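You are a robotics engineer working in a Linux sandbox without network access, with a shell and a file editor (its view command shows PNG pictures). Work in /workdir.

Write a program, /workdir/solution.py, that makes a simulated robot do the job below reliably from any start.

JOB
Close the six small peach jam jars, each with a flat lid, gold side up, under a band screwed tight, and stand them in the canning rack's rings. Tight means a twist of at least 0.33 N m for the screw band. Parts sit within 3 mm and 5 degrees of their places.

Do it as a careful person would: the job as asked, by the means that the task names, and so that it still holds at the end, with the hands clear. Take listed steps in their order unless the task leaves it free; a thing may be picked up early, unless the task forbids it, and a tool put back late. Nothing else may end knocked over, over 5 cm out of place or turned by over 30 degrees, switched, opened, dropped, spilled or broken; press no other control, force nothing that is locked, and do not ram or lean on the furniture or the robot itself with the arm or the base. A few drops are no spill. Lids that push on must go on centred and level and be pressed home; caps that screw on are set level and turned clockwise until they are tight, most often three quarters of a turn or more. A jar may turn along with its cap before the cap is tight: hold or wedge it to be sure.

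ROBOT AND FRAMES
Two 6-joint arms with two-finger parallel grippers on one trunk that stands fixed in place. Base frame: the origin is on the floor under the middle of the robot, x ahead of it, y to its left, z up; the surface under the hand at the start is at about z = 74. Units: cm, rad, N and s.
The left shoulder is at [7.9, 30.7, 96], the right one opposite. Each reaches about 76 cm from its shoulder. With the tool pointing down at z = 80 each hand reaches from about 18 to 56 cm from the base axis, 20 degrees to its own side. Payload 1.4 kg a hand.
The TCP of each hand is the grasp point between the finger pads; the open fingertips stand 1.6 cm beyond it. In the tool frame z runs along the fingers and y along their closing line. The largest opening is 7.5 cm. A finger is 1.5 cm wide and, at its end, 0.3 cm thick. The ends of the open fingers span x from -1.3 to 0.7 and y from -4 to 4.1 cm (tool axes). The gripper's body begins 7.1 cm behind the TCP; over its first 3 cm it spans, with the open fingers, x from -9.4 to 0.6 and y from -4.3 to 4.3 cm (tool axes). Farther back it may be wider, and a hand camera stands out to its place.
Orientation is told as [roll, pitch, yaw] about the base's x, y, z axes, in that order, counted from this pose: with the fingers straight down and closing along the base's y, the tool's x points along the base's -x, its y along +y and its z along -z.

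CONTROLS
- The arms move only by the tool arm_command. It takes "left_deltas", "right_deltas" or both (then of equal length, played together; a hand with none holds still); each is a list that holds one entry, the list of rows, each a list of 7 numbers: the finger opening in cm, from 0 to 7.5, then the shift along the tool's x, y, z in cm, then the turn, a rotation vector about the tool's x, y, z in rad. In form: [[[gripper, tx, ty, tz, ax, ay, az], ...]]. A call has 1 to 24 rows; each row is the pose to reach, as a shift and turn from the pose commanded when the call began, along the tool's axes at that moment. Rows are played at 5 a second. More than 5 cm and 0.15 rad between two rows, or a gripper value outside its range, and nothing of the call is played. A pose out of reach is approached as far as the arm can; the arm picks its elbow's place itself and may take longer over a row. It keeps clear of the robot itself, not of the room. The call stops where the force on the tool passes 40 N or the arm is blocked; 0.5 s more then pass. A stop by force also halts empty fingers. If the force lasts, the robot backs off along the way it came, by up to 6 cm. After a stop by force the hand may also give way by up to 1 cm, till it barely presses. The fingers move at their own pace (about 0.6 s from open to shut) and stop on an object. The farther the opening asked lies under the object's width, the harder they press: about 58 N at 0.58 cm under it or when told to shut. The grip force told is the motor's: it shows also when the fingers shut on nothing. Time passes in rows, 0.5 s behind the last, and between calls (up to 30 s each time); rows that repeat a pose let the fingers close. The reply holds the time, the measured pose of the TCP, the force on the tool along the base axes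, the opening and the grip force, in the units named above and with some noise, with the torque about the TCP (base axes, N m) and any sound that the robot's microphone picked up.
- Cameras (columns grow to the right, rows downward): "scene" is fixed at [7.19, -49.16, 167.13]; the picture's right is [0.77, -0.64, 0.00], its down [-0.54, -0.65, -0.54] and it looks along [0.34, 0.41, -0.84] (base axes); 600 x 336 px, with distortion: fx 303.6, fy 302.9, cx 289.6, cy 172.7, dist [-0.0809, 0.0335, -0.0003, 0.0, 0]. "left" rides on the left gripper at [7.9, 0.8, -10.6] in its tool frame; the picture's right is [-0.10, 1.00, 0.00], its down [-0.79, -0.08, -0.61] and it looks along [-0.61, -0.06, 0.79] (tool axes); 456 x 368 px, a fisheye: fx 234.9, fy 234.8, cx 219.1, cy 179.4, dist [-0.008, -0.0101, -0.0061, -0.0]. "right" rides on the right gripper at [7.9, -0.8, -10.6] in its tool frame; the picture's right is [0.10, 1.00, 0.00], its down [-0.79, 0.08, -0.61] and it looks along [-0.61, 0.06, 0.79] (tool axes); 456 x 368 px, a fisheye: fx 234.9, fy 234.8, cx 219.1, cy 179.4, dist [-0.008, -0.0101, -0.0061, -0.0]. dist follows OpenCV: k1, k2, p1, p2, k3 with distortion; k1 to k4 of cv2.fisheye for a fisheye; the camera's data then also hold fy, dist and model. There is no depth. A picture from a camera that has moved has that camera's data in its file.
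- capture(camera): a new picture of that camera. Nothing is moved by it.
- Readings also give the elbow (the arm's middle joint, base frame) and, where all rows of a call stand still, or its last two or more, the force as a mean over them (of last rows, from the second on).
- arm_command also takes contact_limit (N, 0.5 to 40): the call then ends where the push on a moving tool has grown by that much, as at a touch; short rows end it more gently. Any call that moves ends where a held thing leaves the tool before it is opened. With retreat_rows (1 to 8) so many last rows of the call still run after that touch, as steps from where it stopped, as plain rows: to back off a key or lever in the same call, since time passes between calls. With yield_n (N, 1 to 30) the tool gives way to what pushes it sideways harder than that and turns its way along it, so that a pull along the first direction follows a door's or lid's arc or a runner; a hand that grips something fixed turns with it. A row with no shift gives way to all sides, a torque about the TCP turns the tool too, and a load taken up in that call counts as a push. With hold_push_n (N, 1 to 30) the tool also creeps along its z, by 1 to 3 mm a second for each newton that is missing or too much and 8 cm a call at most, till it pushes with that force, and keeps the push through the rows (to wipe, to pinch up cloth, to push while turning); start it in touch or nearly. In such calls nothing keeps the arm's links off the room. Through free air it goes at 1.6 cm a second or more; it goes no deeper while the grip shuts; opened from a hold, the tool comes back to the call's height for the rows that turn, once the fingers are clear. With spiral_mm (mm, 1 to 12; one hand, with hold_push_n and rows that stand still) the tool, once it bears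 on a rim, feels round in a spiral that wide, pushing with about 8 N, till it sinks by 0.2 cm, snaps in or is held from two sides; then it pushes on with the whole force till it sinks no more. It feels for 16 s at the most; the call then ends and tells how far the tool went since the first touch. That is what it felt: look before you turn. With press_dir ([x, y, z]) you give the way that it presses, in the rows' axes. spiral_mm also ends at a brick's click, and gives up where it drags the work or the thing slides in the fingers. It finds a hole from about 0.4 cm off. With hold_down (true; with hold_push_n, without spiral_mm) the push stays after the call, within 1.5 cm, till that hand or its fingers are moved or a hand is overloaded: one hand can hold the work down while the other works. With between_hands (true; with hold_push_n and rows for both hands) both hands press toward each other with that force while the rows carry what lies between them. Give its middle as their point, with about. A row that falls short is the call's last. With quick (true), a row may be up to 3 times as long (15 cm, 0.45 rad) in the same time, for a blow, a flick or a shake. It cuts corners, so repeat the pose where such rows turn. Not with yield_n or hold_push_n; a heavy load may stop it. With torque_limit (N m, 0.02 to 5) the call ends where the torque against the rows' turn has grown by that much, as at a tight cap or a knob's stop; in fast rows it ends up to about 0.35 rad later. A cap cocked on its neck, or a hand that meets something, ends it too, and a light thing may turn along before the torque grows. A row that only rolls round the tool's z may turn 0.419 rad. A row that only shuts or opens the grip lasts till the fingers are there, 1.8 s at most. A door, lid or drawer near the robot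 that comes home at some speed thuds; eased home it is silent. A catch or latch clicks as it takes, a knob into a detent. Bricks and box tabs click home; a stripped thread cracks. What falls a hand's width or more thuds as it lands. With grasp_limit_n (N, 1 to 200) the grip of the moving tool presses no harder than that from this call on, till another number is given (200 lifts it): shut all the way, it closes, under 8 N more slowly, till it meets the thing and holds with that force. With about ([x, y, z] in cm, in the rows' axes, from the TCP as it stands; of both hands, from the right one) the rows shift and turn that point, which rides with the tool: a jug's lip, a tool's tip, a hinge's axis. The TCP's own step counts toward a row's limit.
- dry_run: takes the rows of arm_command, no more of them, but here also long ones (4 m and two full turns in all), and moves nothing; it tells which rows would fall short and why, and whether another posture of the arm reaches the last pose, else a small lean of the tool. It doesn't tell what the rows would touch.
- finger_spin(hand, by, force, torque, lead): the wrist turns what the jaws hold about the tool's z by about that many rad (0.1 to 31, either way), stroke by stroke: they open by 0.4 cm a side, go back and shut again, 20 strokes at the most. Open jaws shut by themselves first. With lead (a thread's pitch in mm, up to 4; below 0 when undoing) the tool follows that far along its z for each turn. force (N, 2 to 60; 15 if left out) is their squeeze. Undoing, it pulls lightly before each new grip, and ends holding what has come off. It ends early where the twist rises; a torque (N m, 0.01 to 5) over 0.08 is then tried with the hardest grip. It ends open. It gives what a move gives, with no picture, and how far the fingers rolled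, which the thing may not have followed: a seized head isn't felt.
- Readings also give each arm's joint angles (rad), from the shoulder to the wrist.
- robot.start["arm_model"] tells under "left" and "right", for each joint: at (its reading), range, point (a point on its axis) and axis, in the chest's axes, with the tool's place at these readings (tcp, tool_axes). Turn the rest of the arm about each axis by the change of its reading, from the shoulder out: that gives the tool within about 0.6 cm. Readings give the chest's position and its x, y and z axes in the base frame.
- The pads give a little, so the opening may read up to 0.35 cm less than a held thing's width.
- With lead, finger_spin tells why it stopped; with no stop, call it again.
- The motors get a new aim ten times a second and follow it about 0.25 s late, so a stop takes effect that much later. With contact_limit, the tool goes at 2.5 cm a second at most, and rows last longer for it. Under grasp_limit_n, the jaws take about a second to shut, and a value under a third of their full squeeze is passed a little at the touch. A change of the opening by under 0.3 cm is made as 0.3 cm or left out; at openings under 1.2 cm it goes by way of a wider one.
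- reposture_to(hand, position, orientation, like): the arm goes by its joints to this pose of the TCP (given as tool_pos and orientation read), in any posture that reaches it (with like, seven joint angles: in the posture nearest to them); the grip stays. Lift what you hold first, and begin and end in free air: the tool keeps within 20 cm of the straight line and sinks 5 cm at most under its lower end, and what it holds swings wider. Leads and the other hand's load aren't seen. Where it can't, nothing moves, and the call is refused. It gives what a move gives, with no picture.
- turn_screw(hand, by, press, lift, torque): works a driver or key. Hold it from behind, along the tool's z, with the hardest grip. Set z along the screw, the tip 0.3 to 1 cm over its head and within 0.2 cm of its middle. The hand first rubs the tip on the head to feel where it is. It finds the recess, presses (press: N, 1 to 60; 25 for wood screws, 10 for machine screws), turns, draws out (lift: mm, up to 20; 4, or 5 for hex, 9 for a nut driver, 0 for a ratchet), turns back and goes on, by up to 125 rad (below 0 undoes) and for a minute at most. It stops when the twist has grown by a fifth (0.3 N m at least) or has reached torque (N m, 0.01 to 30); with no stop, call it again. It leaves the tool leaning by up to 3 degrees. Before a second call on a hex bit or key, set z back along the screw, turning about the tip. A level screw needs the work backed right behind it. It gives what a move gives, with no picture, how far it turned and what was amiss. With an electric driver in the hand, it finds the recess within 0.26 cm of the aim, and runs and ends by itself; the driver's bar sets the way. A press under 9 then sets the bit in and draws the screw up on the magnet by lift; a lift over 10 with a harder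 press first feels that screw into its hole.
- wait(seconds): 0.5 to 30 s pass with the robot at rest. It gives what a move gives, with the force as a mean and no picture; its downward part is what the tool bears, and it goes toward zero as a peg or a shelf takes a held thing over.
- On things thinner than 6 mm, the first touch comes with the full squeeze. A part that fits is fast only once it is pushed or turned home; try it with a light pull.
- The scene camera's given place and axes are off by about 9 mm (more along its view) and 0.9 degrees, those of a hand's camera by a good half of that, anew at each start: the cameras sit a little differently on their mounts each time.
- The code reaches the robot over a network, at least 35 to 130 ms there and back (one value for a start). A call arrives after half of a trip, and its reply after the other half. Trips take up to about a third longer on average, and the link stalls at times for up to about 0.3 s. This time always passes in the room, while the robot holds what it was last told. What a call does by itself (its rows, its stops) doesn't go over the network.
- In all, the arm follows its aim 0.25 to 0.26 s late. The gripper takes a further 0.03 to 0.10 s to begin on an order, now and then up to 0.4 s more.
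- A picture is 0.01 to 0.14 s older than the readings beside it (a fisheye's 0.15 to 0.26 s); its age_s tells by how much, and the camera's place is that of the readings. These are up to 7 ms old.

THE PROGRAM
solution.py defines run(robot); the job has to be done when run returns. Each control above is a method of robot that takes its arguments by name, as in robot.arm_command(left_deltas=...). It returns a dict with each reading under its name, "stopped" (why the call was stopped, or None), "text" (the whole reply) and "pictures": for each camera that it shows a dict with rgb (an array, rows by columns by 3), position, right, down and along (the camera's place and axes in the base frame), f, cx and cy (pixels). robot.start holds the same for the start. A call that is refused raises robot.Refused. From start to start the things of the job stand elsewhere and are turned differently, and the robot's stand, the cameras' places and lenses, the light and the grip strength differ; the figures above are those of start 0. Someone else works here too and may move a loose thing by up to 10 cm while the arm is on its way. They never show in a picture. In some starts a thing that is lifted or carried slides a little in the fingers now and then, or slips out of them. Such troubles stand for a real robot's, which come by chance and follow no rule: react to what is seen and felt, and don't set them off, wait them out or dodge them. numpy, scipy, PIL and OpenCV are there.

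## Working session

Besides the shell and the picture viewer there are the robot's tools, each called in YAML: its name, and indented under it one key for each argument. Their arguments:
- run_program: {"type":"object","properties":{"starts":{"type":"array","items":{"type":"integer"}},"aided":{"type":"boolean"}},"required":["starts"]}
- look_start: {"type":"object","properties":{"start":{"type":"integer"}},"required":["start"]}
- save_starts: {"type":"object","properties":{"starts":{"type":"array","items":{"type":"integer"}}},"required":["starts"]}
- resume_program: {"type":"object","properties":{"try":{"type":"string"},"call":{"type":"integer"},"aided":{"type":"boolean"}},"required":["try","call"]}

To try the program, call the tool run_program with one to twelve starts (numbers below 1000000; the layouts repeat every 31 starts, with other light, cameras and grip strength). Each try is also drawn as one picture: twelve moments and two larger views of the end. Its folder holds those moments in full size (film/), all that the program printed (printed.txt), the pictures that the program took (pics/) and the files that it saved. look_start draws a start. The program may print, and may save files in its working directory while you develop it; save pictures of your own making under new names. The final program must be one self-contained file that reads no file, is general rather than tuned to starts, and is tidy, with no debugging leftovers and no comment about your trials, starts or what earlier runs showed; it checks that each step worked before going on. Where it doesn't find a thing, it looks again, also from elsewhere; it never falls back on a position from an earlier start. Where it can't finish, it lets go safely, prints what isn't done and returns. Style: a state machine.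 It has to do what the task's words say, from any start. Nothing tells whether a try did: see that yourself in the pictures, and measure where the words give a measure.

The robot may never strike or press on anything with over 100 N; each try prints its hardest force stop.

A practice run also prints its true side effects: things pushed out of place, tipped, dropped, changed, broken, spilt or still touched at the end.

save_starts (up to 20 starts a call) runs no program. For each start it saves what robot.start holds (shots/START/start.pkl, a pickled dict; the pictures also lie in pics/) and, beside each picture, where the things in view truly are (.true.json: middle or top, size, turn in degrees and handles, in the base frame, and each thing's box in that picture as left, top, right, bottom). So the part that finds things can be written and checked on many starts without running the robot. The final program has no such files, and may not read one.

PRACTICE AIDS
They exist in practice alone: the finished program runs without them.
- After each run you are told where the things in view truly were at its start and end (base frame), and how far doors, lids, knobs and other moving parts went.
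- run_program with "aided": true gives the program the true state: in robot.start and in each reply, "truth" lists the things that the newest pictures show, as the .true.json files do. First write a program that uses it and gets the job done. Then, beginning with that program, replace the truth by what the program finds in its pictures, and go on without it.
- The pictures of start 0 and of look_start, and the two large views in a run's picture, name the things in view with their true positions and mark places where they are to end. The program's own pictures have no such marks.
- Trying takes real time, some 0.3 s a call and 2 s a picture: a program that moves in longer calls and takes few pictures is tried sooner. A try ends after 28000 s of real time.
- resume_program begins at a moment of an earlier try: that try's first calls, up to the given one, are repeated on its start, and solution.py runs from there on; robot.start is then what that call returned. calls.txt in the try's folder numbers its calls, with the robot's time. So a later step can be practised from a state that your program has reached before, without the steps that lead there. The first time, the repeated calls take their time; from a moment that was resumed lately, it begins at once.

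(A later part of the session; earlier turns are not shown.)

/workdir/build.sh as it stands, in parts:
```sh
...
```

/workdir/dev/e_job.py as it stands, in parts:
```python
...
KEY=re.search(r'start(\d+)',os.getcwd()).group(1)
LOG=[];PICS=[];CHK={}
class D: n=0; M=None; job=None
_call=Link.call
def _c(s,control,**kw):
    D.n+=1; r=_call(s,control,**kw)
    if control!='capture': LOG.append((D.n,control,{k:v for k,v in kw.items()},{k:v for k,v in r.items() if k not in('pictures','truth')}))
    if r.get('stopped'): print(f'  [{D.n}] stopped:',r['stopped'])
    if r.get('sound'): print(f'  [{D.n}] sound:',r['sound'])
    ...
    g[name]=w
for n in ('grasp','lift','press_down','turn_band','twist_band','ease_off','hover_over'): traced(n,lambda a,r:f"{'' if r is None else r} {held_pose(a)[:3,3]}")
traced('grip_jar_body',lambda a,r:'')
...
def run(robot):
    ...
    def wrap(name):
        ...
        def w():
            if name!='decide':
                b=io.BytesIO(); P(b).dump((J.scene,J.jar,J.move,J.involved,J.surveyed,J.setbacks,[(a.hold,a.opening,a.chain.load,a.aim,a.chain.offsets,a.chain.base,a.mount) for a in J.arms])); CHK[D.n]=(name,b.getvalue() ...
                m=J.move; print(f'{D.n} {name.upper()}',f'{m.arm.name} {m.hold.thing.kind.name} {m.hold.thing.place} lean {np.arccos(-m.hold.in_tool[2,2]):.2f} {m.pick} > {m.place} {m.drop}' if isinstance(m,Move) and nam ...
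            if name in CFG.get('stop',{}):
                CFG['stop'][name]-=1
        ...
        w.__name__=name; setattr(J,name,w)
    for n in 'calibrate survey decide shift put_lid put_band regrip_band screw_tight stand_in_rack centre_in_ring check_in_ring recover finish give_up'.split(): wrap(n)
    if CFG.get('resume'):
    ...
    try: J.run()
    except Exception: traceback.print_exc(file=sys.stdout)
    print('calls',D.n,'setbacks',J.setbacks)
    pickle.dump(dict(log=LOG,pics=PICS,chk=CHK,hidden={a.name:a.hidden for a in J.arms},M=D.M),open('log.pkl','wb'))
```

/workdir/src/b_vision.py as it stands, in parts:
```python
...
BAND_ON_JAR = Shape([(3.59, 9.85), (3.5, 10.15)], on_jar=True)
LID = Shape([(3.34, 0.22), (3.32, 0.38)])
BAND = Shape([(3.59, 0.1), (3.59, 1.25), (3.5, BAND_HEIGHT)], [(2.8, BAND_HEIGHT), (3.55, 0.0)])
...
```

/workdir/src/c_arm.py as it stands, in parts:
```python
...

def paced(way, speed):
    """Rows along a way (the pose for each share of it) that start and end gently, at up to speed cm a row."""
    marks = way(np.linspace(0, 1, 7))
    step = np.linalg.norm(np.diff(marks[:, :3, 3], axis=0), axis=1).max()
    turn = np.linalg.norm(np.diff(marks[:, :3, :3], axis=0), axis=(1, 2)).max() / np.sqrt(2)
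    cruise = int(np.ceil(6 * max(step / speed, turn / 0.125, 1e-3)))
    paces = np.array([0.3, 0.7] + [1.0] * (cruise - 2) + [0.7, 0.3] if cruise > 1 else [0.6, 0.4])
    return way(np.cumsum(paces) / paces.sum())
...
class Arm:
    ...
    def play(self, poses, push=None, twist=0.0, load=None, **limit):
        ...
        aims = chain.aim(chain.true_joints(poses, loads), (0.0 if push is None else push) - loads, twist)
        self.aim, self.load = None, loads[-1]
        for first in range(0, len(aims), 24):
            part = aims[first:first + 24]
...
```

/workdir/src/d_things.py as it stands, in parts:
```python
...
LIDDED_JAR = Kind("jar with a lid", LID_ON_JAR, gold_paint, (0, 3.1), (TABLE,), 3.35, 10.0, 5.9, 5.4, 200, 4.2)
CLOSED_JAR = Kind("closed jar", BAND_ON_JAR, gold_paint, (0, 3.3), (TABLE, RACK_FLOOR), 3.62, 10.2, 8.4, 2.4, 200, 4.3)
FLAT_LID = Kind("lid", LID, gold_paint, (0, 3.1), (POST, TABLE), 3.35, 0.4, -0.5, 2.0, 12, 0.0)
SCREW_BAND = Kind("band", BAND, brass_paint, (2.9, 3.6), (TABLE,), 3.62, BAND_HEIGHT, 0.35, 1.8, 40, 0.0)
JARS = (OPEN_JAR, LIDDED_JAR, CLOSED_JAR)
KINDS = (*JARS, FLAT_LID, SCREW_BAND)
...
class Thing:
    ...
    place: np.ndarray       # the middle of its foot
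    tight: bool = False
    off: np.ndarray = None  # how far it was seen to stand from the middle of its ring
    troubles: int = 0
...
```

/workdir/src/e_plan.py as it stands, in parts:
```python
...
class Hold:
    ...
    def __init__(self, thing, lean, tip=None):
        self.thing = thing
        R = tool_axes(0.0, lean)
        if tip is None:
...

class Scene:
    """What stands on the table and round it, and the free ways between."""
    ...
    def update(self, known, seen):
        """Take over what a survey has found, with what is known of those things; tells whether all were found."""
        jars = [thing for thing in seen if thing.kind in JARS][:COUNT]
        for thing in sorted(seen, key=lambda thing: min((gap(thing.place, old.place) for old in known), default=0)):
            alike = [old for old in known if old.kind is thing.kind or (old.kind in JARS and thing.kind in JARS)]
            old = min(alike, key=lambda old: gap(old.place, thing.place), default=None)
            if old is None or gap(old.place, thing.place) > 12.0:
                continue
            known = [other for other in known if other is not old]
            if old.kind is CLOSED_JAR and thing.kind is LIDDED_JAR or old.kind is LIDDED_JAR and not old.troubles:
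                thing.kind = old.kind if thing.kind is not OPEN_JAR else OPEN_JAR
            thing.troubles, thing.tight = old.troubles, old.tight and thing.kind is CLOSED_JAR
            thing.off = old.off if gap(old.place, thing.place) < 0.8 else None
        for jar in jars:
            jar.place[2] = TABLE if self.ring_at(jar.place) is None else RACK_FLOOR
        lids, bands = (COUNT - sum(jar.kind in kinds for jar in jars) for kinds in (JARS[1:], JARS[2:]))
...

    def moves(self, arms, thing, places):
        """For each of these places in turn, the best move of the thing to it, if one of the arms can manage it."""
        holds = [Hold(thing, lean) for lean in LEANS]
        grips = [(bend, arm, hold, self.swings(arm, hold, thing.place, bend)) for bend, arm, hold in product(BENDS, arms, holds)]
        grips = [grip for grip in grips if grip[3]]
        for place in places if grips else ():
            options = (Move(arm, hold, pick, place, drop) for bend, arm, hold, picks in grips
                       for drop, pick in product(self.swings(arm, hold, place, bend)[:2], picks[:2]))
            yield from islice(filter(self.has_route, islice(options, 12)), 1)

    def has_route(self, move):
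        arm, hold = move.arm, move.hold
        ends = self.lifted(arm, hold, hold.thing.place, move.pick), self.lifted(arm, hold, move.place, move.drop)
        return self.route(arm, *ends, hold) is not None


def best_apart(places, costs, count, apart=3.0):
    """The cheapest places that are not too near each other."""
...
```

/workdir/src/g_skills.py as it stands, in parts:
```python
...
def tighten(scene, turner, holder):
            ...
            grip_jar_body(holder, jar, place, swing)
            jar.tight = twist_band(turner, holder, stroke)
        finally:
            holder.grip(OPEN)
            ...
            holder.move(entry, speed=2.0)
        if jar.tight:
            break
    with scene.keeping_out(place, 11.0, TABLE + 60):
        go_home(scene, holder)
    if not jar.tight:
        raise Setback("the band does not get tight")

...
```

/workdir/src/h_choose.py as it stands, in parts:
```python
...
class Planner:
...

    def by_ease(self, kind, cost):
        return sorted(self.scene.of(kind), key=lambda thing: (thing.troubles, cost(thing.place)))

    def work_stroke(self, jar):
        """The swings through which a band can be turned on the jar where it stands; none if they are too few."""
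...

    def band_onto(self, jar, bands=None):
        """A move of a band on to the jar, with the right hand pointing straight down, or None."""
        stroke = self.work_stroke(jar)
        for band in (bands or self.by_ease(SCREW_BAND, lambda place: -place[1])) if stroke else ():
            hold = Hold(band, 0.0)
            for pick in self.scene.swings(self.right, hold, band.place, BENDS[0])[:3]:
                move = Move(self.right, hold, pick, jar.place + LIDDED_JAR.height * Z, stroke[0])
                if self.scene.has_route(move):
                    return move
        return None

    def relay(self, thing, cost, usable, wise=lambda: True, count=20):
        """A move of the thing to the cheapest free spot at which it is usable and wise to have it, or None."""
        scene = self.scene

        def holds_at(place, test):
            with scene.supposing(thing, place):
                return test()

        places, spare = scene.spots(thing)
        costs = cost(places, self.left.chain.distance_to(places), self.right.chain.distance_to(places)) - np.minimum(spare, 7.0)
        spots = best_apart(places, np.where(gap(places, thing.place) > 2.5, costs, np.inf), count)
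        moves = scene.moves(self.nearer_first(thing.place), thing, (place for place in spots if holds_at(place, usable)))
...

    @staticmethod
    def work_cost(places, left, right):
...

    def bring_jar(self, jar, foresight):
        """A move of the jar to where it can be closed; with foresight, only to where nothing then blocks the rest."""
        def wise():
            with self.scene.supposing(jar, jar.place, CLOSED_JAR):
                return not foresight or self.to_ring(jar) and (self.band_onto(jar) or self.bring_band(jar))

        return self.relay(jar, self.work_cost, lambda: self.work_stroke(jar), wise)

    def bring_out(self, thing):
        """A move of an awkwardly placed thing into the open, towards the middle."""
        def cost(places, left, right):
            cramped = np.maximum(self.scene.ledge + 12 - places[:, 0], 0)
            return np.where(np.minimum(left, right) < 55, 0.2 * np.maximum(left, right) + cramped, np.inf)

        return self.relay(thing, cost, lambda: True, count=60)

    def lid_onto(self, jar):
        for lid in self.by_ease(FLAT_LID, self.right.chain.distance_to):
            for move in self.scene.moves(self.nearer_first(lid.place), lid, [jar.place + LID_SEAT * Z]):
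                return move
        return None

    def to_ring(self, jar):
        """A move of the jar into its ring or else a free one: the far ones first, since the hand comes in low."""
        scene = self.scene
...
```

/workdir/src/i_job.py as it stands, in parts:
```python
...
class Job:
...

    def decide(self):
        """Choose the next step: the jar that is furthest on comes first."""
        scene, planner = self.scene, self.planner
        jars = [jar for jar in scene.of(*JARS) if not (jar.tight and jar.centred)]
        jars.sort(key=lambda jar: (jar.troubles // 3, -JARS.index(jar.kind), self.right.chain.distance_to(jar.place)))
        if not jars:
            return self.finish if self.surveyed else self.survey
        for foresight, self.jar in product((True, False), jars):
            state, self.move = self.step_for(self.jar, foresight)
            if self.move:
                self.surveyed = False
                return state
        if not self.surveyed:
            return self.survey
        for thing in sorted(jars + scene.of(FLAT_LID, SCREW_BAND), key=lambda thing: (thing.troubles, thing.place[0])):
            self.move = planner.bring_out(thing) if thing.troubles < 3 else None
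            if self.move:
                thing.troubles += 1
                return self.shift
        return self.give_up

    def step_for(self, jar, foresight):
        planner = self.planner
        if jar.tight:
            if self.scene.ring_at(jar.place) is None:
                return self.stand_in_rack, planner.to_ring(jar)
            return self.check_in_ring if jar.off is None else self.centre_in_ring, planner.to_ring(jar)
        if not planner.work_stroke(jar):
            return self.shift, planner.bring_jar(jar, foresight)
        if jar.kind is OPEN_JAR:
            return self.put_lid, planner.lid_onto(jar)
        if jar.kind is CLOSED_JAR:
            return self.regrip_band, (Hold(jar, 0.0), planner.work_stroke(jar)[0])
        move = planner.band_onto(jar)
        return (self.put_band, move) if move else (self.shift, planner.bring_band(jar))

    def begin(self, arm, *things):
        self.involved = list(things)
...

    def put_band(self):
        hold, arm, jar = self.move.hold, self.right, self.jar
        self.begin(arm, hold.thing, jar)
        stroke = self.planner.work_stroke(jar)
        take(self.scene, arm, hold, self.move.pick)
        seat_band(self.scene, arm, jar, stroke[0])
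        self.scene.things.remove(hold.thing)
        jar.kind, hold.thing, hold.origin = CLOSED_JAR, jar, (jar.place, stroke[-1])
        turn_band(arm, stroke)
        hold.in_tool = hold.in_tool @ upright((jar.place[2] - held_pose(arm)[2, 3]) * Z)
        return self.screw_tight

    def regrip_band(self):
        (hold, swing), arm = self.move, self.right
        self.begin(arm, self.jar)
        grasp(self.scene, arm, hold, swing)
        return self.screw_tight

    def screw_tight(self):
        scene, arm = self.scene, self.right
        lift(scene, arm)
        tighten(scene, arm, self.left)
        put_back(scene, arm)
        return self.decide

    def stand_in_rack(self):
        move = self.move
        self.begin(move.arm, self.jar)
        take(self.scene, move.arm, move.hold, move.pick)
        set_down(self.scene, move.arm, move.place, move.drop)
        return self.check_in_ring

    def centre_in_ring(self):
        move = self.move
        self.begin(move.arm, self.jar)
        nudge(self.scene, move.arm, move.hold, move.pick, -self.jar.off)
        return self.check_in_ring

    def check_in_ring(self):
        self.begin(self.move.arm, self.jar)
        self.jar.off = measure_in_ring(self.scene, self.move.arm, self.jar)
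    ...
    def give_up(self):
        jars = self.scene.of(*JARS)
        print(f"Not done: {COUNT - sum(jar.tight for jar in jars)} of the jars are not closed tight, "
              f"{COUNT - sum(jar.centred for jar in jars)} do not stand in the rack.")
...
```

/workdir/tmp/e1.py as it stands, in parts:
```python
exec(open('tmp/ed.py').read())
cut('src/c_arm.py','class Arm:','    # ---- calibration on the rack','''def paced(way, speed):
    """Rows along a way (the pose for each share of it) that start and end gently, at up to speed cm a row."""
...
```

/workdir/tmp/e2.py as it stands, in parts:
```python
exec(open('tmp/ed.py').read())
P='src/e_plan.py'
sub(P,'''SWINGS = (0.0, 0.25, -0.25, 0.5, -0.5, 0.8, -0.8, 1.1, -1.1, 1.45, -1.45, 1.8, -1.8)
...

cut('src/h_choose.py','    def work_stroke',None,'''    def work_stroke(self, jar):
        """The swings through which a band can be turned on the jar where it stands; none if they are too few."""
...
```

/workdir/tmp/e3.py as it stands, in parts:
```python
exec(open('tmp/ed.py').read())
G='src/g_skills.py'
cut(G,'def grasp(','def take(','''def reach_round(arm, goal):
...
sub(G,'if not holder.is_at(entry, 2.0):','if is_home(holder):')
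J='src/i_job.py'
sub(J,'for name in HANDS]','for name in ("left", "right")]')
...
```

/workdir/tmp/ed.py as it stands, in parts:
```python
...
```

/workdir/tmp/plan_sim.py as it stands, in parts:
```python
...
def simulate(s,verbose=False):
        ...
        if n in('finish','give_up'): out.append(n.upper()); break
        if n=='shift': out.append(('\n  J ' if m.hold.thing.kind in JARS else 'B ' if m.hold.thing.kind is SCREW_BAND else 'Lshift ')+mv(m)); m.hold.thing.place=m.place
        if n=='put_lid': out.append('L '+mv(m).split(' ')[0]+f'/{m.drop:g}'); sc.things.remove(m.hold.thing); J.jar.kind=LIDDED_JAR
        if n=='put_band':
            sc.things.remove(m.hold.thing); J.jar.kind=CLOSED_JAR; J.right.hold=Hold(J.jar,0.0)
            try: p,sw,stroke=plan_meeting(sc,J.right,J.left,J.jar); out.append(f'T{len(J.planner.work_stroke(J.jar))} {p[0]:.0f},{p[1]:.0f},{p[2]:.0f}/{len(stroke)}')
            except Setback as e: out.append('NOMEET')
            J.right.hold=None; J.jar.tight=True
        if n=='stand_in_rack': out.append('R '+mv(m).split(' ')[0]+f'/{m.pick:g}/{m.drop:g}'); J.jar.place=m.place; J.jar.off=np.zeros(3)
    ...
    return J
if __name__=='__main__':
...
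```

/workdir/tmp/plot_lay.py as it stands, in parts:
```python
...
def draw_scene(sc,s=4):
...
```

View /workdir/tmp/a.png

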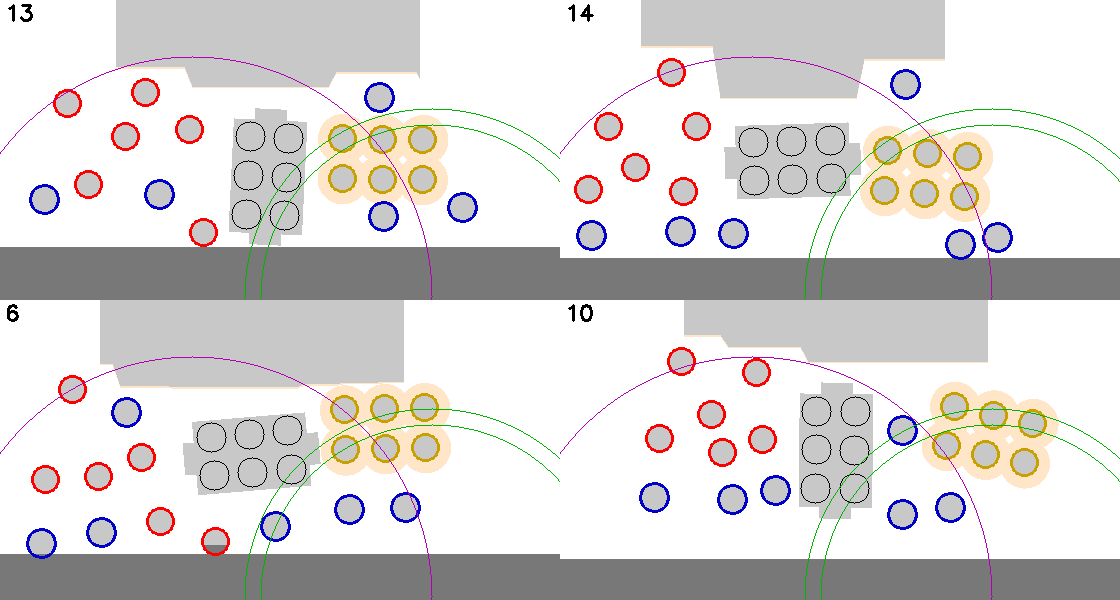

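```bash
cd /workdir; cat > tmp/e4.py <<'E'
exec(open('tmp/ed.py').read())
sub('src/b_vision.py','LID = Shape(','LOOSE_ON_JAR = Shape([(3.59, 10.4), (3.5, 10.7)], on_jar=True)\nLID = Shape(')
D='src/d_things.py'
sub(D,'''CLOSED_JAR = Kind("closed jar", BAND_ON_JAR, gold_paint, (0, 3.3), (TABLE, RACK_FLOOR), 3.62, 10.2, 8.4, 2.4, 200, 4.3)''',
'''BANDED_JAR = Kind("jar with a loose band", LOOSE_ON_JAR, gold_paint, (0, 3.3), (), 3.62, 10.9, 8.9, 2.6, 200, 4.3)
CLOSED_JAR = Kind("closed jar", BAND_ON_JAR, gold_paint, (0, 3.3), (TABLE, RACK_FLOOR), 3.62, 10.2, 7.4, 3.4, 200, 4.3)''')
sub(D,'JARS = (OPEN_JAR, LIDDED_JAR, CLOSED_JAR)','JARS = (OPEN_JAR, LIDDED_JAR, BANDED_JAR, CLOSED_JAR)')
sub(D,'    tight: bool = False\n','')
P='src/e_plan.py'
cut(P,'        jars = [thing for thing in seen if thing.kind in JARS][:COUNT]','        for jar in jars:\n','''        jars = [thing for thing in seen if thing.kind in JARS][:COUNT]
        spare_bands = sum(thing.kind is SCREW_BAND for thing in seen) - sum(old.kind in JARS[:2] for old in known)
        for thing in sorted(seen, key=lambda thing: min((gap(thing.place, old.place) for old in known), default=0)):
            alike = [old for old in known if old.kind is thing.kind or (old.kind in JARS and thing.kind in JARS)]
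            old = min(alike, key=lambda old: gap(old.place, thing.place), default=None)
            if old is None or gap(old.place, thing.place) > 12.0:
                old = Thing(BANDED_JAR if thing.kind is CLOSED_JAR else thing.kind, thing.place)
            known = [other for other in known if other is not old]
            if thing.kind in JARS[1:]:
                thing.kind = covered_kind(old.kind, thing.kind is CLOSED_JAR, spare_bands)
            thing.troubles, thing.off = old.troubles, old.off if gap(old.place, thing.place) < 0.8 else None
''')
sub(P,'class Scene:','''def covered_kind(known, looks_banded, spare_bands):
    """How far on a covered jar is. A band is hard to tell from afar, so the number of loose ones must agree."""
    if known is OPEN_JAR or (known is BANDED_JAR and not looks_banded and spare_bands > 0):
        return LIDDED_JAR
    return BANDED_JAR if known is LIDDED_JAR and looks_banded and spare_bands < 0 else known


class Scene:''')
H='src/h_choose.py'
cut(H,'    def band_onto','    def relay','''    def band_onto(self, jar, bands=None):
        """A move of a band on to the jar, or None; at best with the grip that can go on to turn it."""
        bands, stroke = bands or self.by_ease(SCREW_BAND), self.work_stroke(jar)
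        place = jar.place + THREAD_START * Z
        for band in bands:
            hold = Hold(band, 0.0)
            for pick in self.scene.swings(self.right, hold, band.place, BENDS[0])[band.troubles:band.troubles + 3]:
                move = Move(self.right, hold, pick, place, stroke[0])
                if self.scene.has_route(move):
                    return move
        return self.first_move(bands, place)

    def lid_onto(self, jar):
        return self.first_move(self.by_ease(FLAT_LID), jar.place + LID_SEAT * Z)

    def first_move(self, things, place):
        for thing in things:
            for move in self.scene.moves(self.nearer_first(thing.place), thing, [place]):
                return move
        return None

''')
cut(H,'    def by_ease','    def work_stroke','''    def by_ease(self, kind):
        return sorted(self.scene.of(kind), key=lambda thing: (thing.troubles, self.right.chain.distance_to(thing.place)))

''')
cut(H,'    @staticmethod','    def to_ring','''    def bring_jar(self, jar, foresight):
        """A move of the jar to where it can be closed; with foresight, only to where nothing then blocks the rest."""
        def cost(places, left, right):
            ease = 0.15 * np.abs(right - 30) + 0.3 * np.maximum(left - 52, 0)
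            return np.where((right > 17) & (right < 43), ease, np.inf)

        def wise():
            lid = jar.kind is not OPEN_JAR or self.lid_onto(jar)
            band = jar.kind is BANDED_JAR or self.band_onto(jar)
            with self.scene.supposing(jar, jar.place, CLOSED_JAR):
                return lid and band and self.to_ring(jar)

        return self.relay(jar, cost, lambda: self.work_stroke(jar), wise if foresight else lambda: True)

    def bring_out(self, things, usable):
        """A move of an awkwardly placed thing into the open, to where it is usable, or None."""
        def cost(places, left, right):
            cramped = np.maximum(self.scene.ledge + 12 - places[:, 0], 0)
            return np.where(np.minimum(left, right) < 55, 0.2 * np.maximum(left, right) + cramped, np.inf)

        moves = (self.relay(thing, cost, lambda: True, lambda: usable(thing), count=60) for thing in things)
        return next(filter(None, moves), None)

''')
sub(H,'def relay(self, thing, cost, usable, wise=lambda: True, count=20):','def relay(self, thing, cost, usable, wise, count=20):')
J='src/i_job.py'
cut(J,'    def decide(self):','    def begin(','''    def decide(self):
        """Choose the next step: the jar that is furthest on comes first."""
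        jars = [jar for jar in self.scene.of(*JARS) if not (jar.kind is CLOSED_JAR and jar.centred)]
        jars.sort(key=lambda jar: (jar.troubles // 4, -JARS.index(jar.kind), self.right.chain.distance_to(jar.place)))
        if not jars:
            return self.finish if self.surveyed else self.survey
        for foresight, self.jar in product((True, False), jars):
            for state, self.move in self.steps_for(self.jar, foresight):
                if self.move:
                    self.surveyed = False
                    return state
        return self.give_up if self.surveyed else self.survey

    def steps_for(self, jar, foresight):
        """The states that would bring a jar on, the best first, each with its move if one is found."""
        planner = self.planner
        if jar.kind is CLOSED_JAR and self.scene.ring_at(jar.place) is not None:
            yield self.check_in_ring if jar.off is None else self.centre_in_ring, planner.to_ring(jar)
        elif jar.kind is CLOSED_JAR:
            yield self.stand_in_rack, planner.to_ring(jar)
            yield self.shift, planner.bring_out([jar], planner.to_ring)
        elif not planner.work_stroke(jar):
            yield self.shift, planner.bring_jar(jar, foresight)
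            if not foresight:
                yield self.shift, planner.bring_out([jar], lambda _: planner.bring_jar(jar, False))
        elif jar.kind is OPEN_JAR:
            yield self.put_lid, planner.lid_onto(jar)
            yield self.shift, planner.bring_jar(jar, True)
        elif jar.kind is LIDDED_JAR:
            yield self.put_band, planner.band_onto(jar)
            yield self.shift, planner.bring_out(planner.by_ease(SCREW_BAND), lambda band: planner.band_onto(jar, [band]))
        else:
            yield self.regrip_band, Move(self.right, Hold(jar, 0.0), planner.work_stroke(jar)[0], jar.place, 0.0)

''')
cut(J,'    def put_band(self):','    def stand_in_rack','''    def put_band(self):
        move, jar = self.move, self.jar
        arm, hold = move.arm, move.hold
        self.begin(arm, hold.thing, jar)
        take(self.scene, arm, hold, move.pick)
        seat_band(self.scene, arm, jar, move.drop)
        self.scene.things.remove(hold.thing)
        jar.kind = BANDED_JAR
        if arm is self.right and hold.lean == 0.0 and [move.drop] == self.planner.work_stroke(jar)[:1]:
            hold.thing, hold.origin = jar, (jar.place, move.drop)
            return self.start_thread
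        ease_off(arm)
        let_go(arm, 3.0)
        return self.decide

    def regrip_band(self):
        move = self.move
        self.begin(move.arm, self.jar)
        grasp(self.scene, move.arm, move.hold, move.pick)
        press_down(move.arm, 8.0)
        return self.start_thread

    def start_thread(self):
        """Turn the band as far as one stroke goes, and lift the jar by it."""
        arm, hold = self.right, self.right.hold
        stroke = self.planner.work_stroke(self.jar) or [hold.origin[1]]
        turn_band(arm, [hold.origin[1], stroke[-1]])
        hold.in_tool = hold.in_tool @ upright((self.jar.place[2] - held_pose(arm)[2, 3]) * Z)
        hold.origin = held_pose(arm)[:3, 3], stroke[-1]
        lift(self.scene, arm)
        if arm.force[2] > 2.4:
            raise Setback("the band has not taken the jar's thread")
        return self.screw_tight

    def screw_tight(self):
        tighten(self.scene, self.right, self.left)
        put_back(self.scene, self.right)
        return self.decide

''')
sub(J,'sum(jar.tight for jar in jars)','sum(jar.kind is CLOSED_JAR for jar in jars)')
sub(P,'        self.thing = thing\n        R = tool_axes','        self.thing, self.lean = thing, lean\n        R = tool_axes')
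G='src/g_skills.py'
sub(G,'            jar.tight = twist_band(turner, holder, stroke)\n','            if twist_band(turner, holder, stroke):\n                jar.kind = CLOSED_JAR\n')
sub(G,'        if jar.tight:\n','        if jar.kind is CLOSED_JAR:\n')
sub(G,'    if not jar.tight:\n','    if jar.kind is not CLOSED_JAR:\n')
cut('tmp/plan_sim.py',"        if n=='put_band':","        if n=='stand_in_rack'","""        if n=='put_band':
            sc.things.remove(m.hold.thing); J.jar.kind=BANDED_JAR; out.append('B '+mv(m).split('>')[0]+f'/{m.drop:.1f}')
        if n=='regrip_band':
            J.right.hold=Hold(J.jar,0.0)
            try: p,sw,stroke=plan_meeting(sc,J.right,J.left,J.jar); out.append(f'T{len(J.planner.work_stroke(J.jar))} {p[0]:.0f},{p[1]:.0f},{p[2]:.0f}/{len(stroke)}')
            except Setback as e: out.append('NOMEET')
            J.right.hold=None; J.jar.kind=CLOSED_JAR
""")
sub('tmp/plan_sim.py',"'B ' if m","'Bshift ' if m")
E
python tmp/e4.py; ./build.sh; time timeout 500 python tmp/plan_sim.py v 6 14 13; python tmp/plan_sim.py q 0 1 2 3 5 8 10 12 19
```

```text
1880 solution.py
6 True 1s 
  J l0.30 20,24/0.25>23,-1/0.5 | L r0.30/0 | B r0.00 28,-23/0/0.7 | T14 34,-26,86/20 | R l0.30/0.5/0 | 
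  J l0.60 25,38/1.45>27,-23/0 | L r0.30/0 | B r0.00 28,-9/0/1.9 | T20 34,-26,86/20 | R l0.60/0/0 | 
  J l0.30 41,43/0>27,-11/0 | L r0.30/0 | B l0.30 23,9/0/1.4 | T20 34,-26,86/20 | R l0.30/0/0 | 
  J l0.30 36,53/0>27,-11/0 | L r0.30/0 | B l0.30 22,53/-0.25/1.4 | T20 34,-26,86/20 | R l0.30/0/0 | 
  J l0.30 35,67/0>27,-11/0 | L r0.30/0 | B l0.30 52,46/-0.25/0.0 | T20 34,-26,86/20 | R l0.30/0/0 | 
  J l0.60 58,60/0>27,-11/0 | L r0.30/0 | B l0.30 19,68/-1.1/1.4 | T20 34,-26,86/20 | R l0.30/0/0 | FINISH
14 True 1s 
  J l0.30 32,47/0>23,8/0.25 | L r0.30/0 | B r0.30 21,-31/0/-1.1 | T20 34,-26,86/20 | R l0.30/0/0 | 
  J l0.30 48,44/0>23,8/0.25 | L r0.30/0 | B r0.30 19,-22/-0.25/-1.1 | T20 34,-26,86/20 | R l0.30/0/0 | 
  J l0.30 38,59/0>23,8/0.25 | L r0.30/0 | B r0.45 59,-8/0/0.0 | T20 34,-26,86/20 | R l0.30/0/0 | 
  J l0.60 62,50/0>23,8/-0.8 | L r0.30/0 | B l0.30 22,35/0/0.0 | T20 34,-26,86/20 | R l0.30/0/0 | 
  J l0.30 33,71/0>23,8/0.25 | L r0.30/0 | B l0.30 22,48/0/0.0 | T20 34,-26,86/20 | R l0.30/0/0 | 
  J l0.45 48,66/0>23,8/-1.1 | L r0.30/0 | B l0.90 21,70/1.45/-0.5 | T20 34,-26,86/20 | R l0.30/0/0 | FINISH
13 False 2s 
  J l0.30 22,27/0>24,-4/0.8 | L r0.30/0 | B r0.00 28,-38/-0.5/0.7 | T14 34,-26,86/20 | R l0.30/0.5/0 | 
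  J l0.30 48,31/0>24,-4/0.8 | L r0.30/0 | B r0.30 26,-18/0/0.5 | T14 34,-26,86/20 | R l0.30/0.5/0 | 
  J l0.30 46,47/0>24,-4/0.8 | L r0.30/0 | B r0.30 56,-17/0/0.0 | T14 34,-26,86/20 | R l0.30/0.5/0 | 
  J l0.30 57,42/0>24,-4/0.8 | L r0.30/0 | B l0.30 31,38/0.5/0.0 | T14 34,-26,86/20 | R l0.30/0.5/0 | 
  J l0.30 34,56/0>24,-4/0.8 | L r0.30/0 | B l0.30 30,67/0/0.0 | T14 34,-26,86/20 | R l0.30/0.5/0 | 
  J l0.45 54,61/0>24,-4/-1.8 | L r0.30/0 | GIVE_UP
0 True 1s FINISH 31
1 True 1s FINISH 31
2 True 1s FINISH 31
3 True 1s FINISH 31
5 True 1s FINISH 31
8 True 1s FINISH 31
10 True 1s FINISH 31
12 True 1s FINISH 31
19 True 1s FINISH 31
real	0m4.958s
user	0m4.947s
sys	0m0.096s
```

```bash
cd /workdir; cat > tmp/e5.py <<'E'
exec(open('tmp/ed.py').read())
P='src/e_plan.py'
cut(P,'    def moves(self','    def has_route','''    def moves(self, arms, thing, places):
        """For each of these places in turn, the handiest move of the thing to it, if one of the arms can manage it.

        After trouble with the thing, the move is done another way."""
        def handy(arm, hold, place):
            easy = self.swings(arm, hold, place, BENDS[0])
            return [(0.6 * abs(swing) + (swing not in easy), swing) for swing in easy[:3] or self.swings(arm, hold, place)[:3]]

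        grips = [(arm, hold, handy(arm, hold, thing.place)) for arm, hold in product(arms, [Hold(thing, lean) for lean in LEANS])]
        grips = [grip for grip in grips if grip[2]]
        for place in places if grips else ():
            options = [(a + b + abs(hold.lean - 0.3) + 0.2 * arms.index(arm), Move(arm, hold, pick, place, drop))
                       for arm, hold, picks in grips for (a, pick), (b, drop) in product(picks, handy(arm, hold, place))]
            best = (move for _, move in sorted(options, key=lambda option: option[0])[:20])
            yield from list(islice(filter(self.has_route, best), 1 + thing.troubles % 4))[-1:]

''')
E_='dev/e_job.py'
sub(E_,"LOG=[];PICS=[];CHK={}\n","""LOG=[];PICS=[];CHK={}
_print=print; TRACE=open('trace.txt','w')
def print(*a,**k):
    s=' '.join(map(str,a)); _print(s,file=TRACE,flush=True)
    if re.match(r'[a-z_]+:|Not done|All six|calls|Traceback|misfit',s): _print(D.n,s[:150],flush=True)
class Enough(Exception): pass
""")
sub(E_,"    D.n+=1; r=_call","    if D.n>=CFG.get('max_calls',2500): raise Enough\n    D.n+=1; r=_call")
sub(E_,"""for n in ('grasp','lift','press_down','turn_band','twist_band','ease_off','hover_over'): traced(""","""_let=let_go
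def let_go(arm,height):
    if arm.hold is not None:
        if CFG.get('extra'): arm.look()
        p=held_pose(arm)[:3,3]; ring=D.job.scene.ring_at(p); print(f'   {D.n} release {p}','' if ring is None else f'ring{p-ring}',FF(arm))
    _let(arm,height)
_lift=lift
def lift(scene,arm):
    _lift(scene,arm)
    if CFG.get('extra') and arm.hold.thing.kind in JARS: arm.look()
_desc=Arm.descend
def descend(arm,goal,step):
    r=_desc(arm,goal,step)
    if not r: print(f'   {D.n} TOUCH',sys._getframe(1).f_code.co_name,(inverse(goal)@arm.pose)[:3,3],FF(arm))
    return r
Arm.descend=descend
for n in ('grasp','lift','press_down','turn_band','twist_band','hover_over'): traced(""")
sub(E_,"            if name in CFG.get('stop',{}):","            if name=='recover' and J.setbacks>CFG.get('max_setbacks',99): raise Enough\n            if name in CFG.get('stop',{}):")
sub(E_,"put_band regrip_band","put_band start_thread regrip_band")
sub(E_,"name in('shift','put_lid','stand_in_rack')","name in('shift','put_lid','put_band','stand_in_rack')")
sub(E_,"a.chain.load,a.aim,a.chain.offsets,a.chain.base,a.mount) for","a.load,a.aim,a.chain.offsets,a.chain.base,a.mount) for")
sub(E_,"a.hold,a.opening,a.chain.load,a.aim","a.hold,a.opening,a.load,a.aim")
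sub(E_,"    except Exception: traceback.print_exc(file=sys.stdout)","    except Enough: pass\n    except Exception: _print(traceback.format_exc()[-900:])")
sub(E_,"print('calls',D.n,'setbacks',J.setbacks)","print('calls',D.n,'setbacks',J.setbacks,'cpu %.0f'%time.process_time())")
E
python tmp/e5.py; ./build.sh; time timeout 500 python tmp/plan_sim.py v 14 3; python tmp/plan_sim.py q 0 1 2 6 5 8 10 12 19
cat > tmp/fake.py <<'E'
# kinematic stand-in for the robot, to catch plain bugs: perfect arms, no pictures
exec(open('tmp/plan_sim.py').read().split("if __name__")[0])
def fake(s):
    J,_=job_of(s); link=J.left.link; N=[0]; g=globals()
    def call(control,**kw):
        N[0]+=1
        for a in J.arms:
            if f'{a.name}_deltas' in kw:
                rows=np.array(kw[f'{a.name}_deltas'][0]); assert 1<=len(rows)<=24
                Ts=frame(Rotation.from_rotvec(rows[:,4:]).as_matrix(),rows[:,1:4]); P=np.vstack([np.eye(4)[None],Ts]); D=inverse(P[:-1])@P[1:]
                st,tu=np.linalg.norm(D[:,:3,3],axis=1).max(),np.linalg.norm(rotvec(D[:,:3,:3]),axis=1).max()
                if st>4.9 or tu>0.148: print('BIG ROW',st,tu,sys._getframe(3).f_code.co_name,sys._getframe(4).f_code.co_name)
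                a.cmd=getattr(a,'cmd',a.read_pose)@Ts[-1]; q=a.chain.read_joints(a.cmd); q0=q
                for _ in range(4): q=q0+a.load*a.chain.levers(q)[1]/STIFFNESS
                T=a.chain.read_pose(q) if a.aim is None and sys._getframe(3).f_code.co_name not in('press_down','turn_band') else a.read_pose
                if sys._getframe(3).f_code.co_name=='turn_band': T=a.chain.read_pose(a.chain.true_joints(sys._getframe(2).f_locals['poses'][-1]))
                link.reply[a.name+'_tool_pos']=T[:3,3]; link.reply[a.name+'_orientation']=Rotation.from_matrix(T[:3,:3]@TOOL_DOWN).as_euler('xyz'); link.reply[a.name+'_contact_force']=[0,0,-a.load]
                link.reply[a.name+'_finger_gap']=7.5 if rows[-1,0] else 6.85; link.reply[a.name+'_wrist_torque']=[0,0,1 if a.name=='right' else -1]
        return {'stopped':'torque' if 'torque_limit' in kw else None}
    link.call=call
    class Pic: pass
    def look(a): N[0]+=1; p=Pic(); p.tool=a.pose; p.pose=a.pose@a.mount; return p
    Arm.look=look
    g.update(fit_shape=lambda p,sh,start,**k:Fit(start,1,1,0),paint_share=lambda *a:1,find_jam=lambda p,x:x,rack_holes=lambda p:[],rack_shift=lambda *a:None,find_ledge=lambda p:J.scene.ledge,sight_things=lambda p:[],calibrate_arms=lambda sc,a:sc.rack,find_things=lambda *a:[Thing(CLOSED_JAR if t.kind is BANDED_JAR else t.kind,t.place.copy()) for t in J.scene.things])
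    t=time.time(); J.run(); print(s,'calls',N[0],'%.0fs'%(time.time()-t))
for s in sys.argv[1:]: fake(int(s))
E
python tmp/fake.py 0 1 2 3 5 6 8 10 12 14 19 2>&1 | tail -50
```

```text
1886 solution.py
14 True 1s 
  J l0.30 32,47/0>23,8/0.25 | L r0.30/0 | B r0.30 21,-31/0/-1.1 | T20 34,-26,86/20 | R l0.30/0/0 | 
  J l0.30 48,44/0>23,8/0.25 | L r0.30/0 | B r0.30 19,-22/-0.25/-1.1 | T20 34,-26,86/20 | R l0.30/0/0 | 
  J l0.30 38,59/0>23,8/0.25 | L r0.30/0 | B r0.45 59,-8/0/0.0 | T20 34,-26,86/20 | R l0.30/0/0 | 
  J l0.60 62,50/0>23,8/-0.8 | L r0.30/0 | B l0.30 22,35/0/0.0 | T20 34,-26,86/20 | R l0.30/0/0 | 
  J l0.30 33,71/0>23,8/0.25 | L r0.30/0 | B l0.30 22,48/0/0.0 | T20 34,-26,86/20 | R l0.30/0/0 | 
  J l0.45 48,66/0>23,8/-1.1 | L r0.30/0 | B l0.30 21,70/-1.1/0.0 | T20 34,-26,86/20 | R l0.30/0/0 | FINISH
3 True 1s 
  J l0.60 64,20/0>31,-7/0 | L r0.30/0 | B r0.00 31,-19/0/1.9 | T20 34,-26,86/20 | R r0.45/0/0 | 
  J l0.45 52,32/0>31,-17/0 | L r0.30/0 | B r0.00 35,-39/0/1.9 | T20 34,-26,86/20 | R l0.45/0/0 | 
  J l0.60 63,32/0>31,-17/0 | L r0.30/0 | B r0.00 31,6/0/1.9 | T20 34,-26,86/20 | R l0.45/0/0 | 
  J l0.45 53,45/0>31,-17/0 | L r0.30/0 | B l0.45 33,25/0/0.0 | T20 34,-26,86/20 | R r0.30/0/0 | 
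  J l0.45 53,61/0>31,-17/0 | L r0.30/0 | B l0.45 35,36/0/0.0 | T20 34,-26,86/20 | R l0.45/0/0 | 
  J l1.05 72,48/0>31,-17/0 | L r0.45/0 | B l0.45 34,59/0/0.0 | T20 34,-26,86/20 | R l0.45/0/0 | FINISH
0 True 1s FINISH 31
1 True 1s FINISH 31
2 True 1s FINISH 31
6 True 1s FINISH 31
5 True 1s FINISH 31
8 True 1s FINISH 31
10 True 1s FINISH 31
12 True 1s FINISH 31
19 True 1s FINISH 31
All six jars are closed tight and stand in the rack.
0 calls 751 2s
All six jars are closed tight and stand in the rack.
1 calls 768 2s
BIG ROW 5.033658199064798 0.17526432998989977 ease_off put_band
All six jars are closed tight and stand in the rack.
2 calls 788 3s
All six jars are closed tight and stand in the rack.
3 calls 775 2s
All six jars are closed tight and stand in the rack.
5 calls 767 3s
All six jars are closed tight and stand in the rack.
6 calls 785 3s
All six jars are closed tight and stand in the rack.
8 calls 771 2s
All six jars are closed tight and stand in the rack.
10 calls 772 3s
All six jars are closed tight and stand in the rack.
12 calls 752 2s
All six jars are closed tight and stand in the rack.
14 calls 813 3s
BIG ROW 6.315788160711561 0.18463147210850103 ease_off put_band
BIG ROW 6.315837489096099 0.18463214318775423 ease_off put_band
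All six jars are closed tight and stand in the rack.
19 calls 762 2s
real	0m2.634s
user	0m2.729s
sys	0m0.056s
```

```bash
cd /workdir; cat > tmp/e6.py <<'E'
exec(open('tmp/ed.py').read())
C='src/c_arm.py'
sub(C,'''def paced(way, speed):
    """Rows along a way (the pose for each share of it) that start and end gently, at up to speed cm a row."""
    marks = way(np.linspace(0, 1, 7))
    step = np.linalg.norm(np.diff(marks[:, :3, 3], axis=0), axis=1).max()
    turn = np.linalg.norm(np.diff(marks[:, :3, :3], axis=0), axis=(1, 2)).max() / np.sqrt(2)
    cruise = int(np.ceil(6 * max(step / speed, turn / 0.125, 1e-3)))
''','''def strides(poses, speed, turn):
    """How many rows it takes from each pose to the next, at up to speed cm and turn rad a row."""
    steps = np.diff(poses, axis=0)
    return np.maximum(np.linalg.norm(steps[:, :3, 3], axis=1) / speed,
                      np.linalg.norm(steps[:, :3, :3], axis=(1, 2)) / np.sqrt(2) / turn) + 1e-6


def paced(way, speed):
    """Rows along a way (the pose for each share of it) that start and end gently, at up to speed cm a row."""
    cruise = int(np.ceil(6 * strides(way(np.linspace(0, 1, 7)), speed, 0.125).max()))
''')
sub(C,'''        self.aim, self.load = None, loads[-1]
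''','''        aims = np.array([origin, *aims])
        counts = np.ceil(strides(aims, 4.5, 0.14))
        aims = np.vstack([between(A, B, np.arange(1, n + 1) / n) for A, B, n in zip(aims, aims[1:], counts)])
        self.aim, self.load = None, loads[-1]
''')
E
python tmp/e6.py; python tmp/fake.py 2 19; rm cache/13.pkl; echo '{"cache":true,"extra":true,"stop":{"shift":2},"max_calls":400,"max_setbacks":2}' > dev/cfg.json; ./build.sh dev/e_job.py
```

```text
All six jars are closed tight and stand in the rack.
2 calls 788 3s
All six jars are closed tight and stand in the rack.
19 calls 762 3s
2014 solution.py
```

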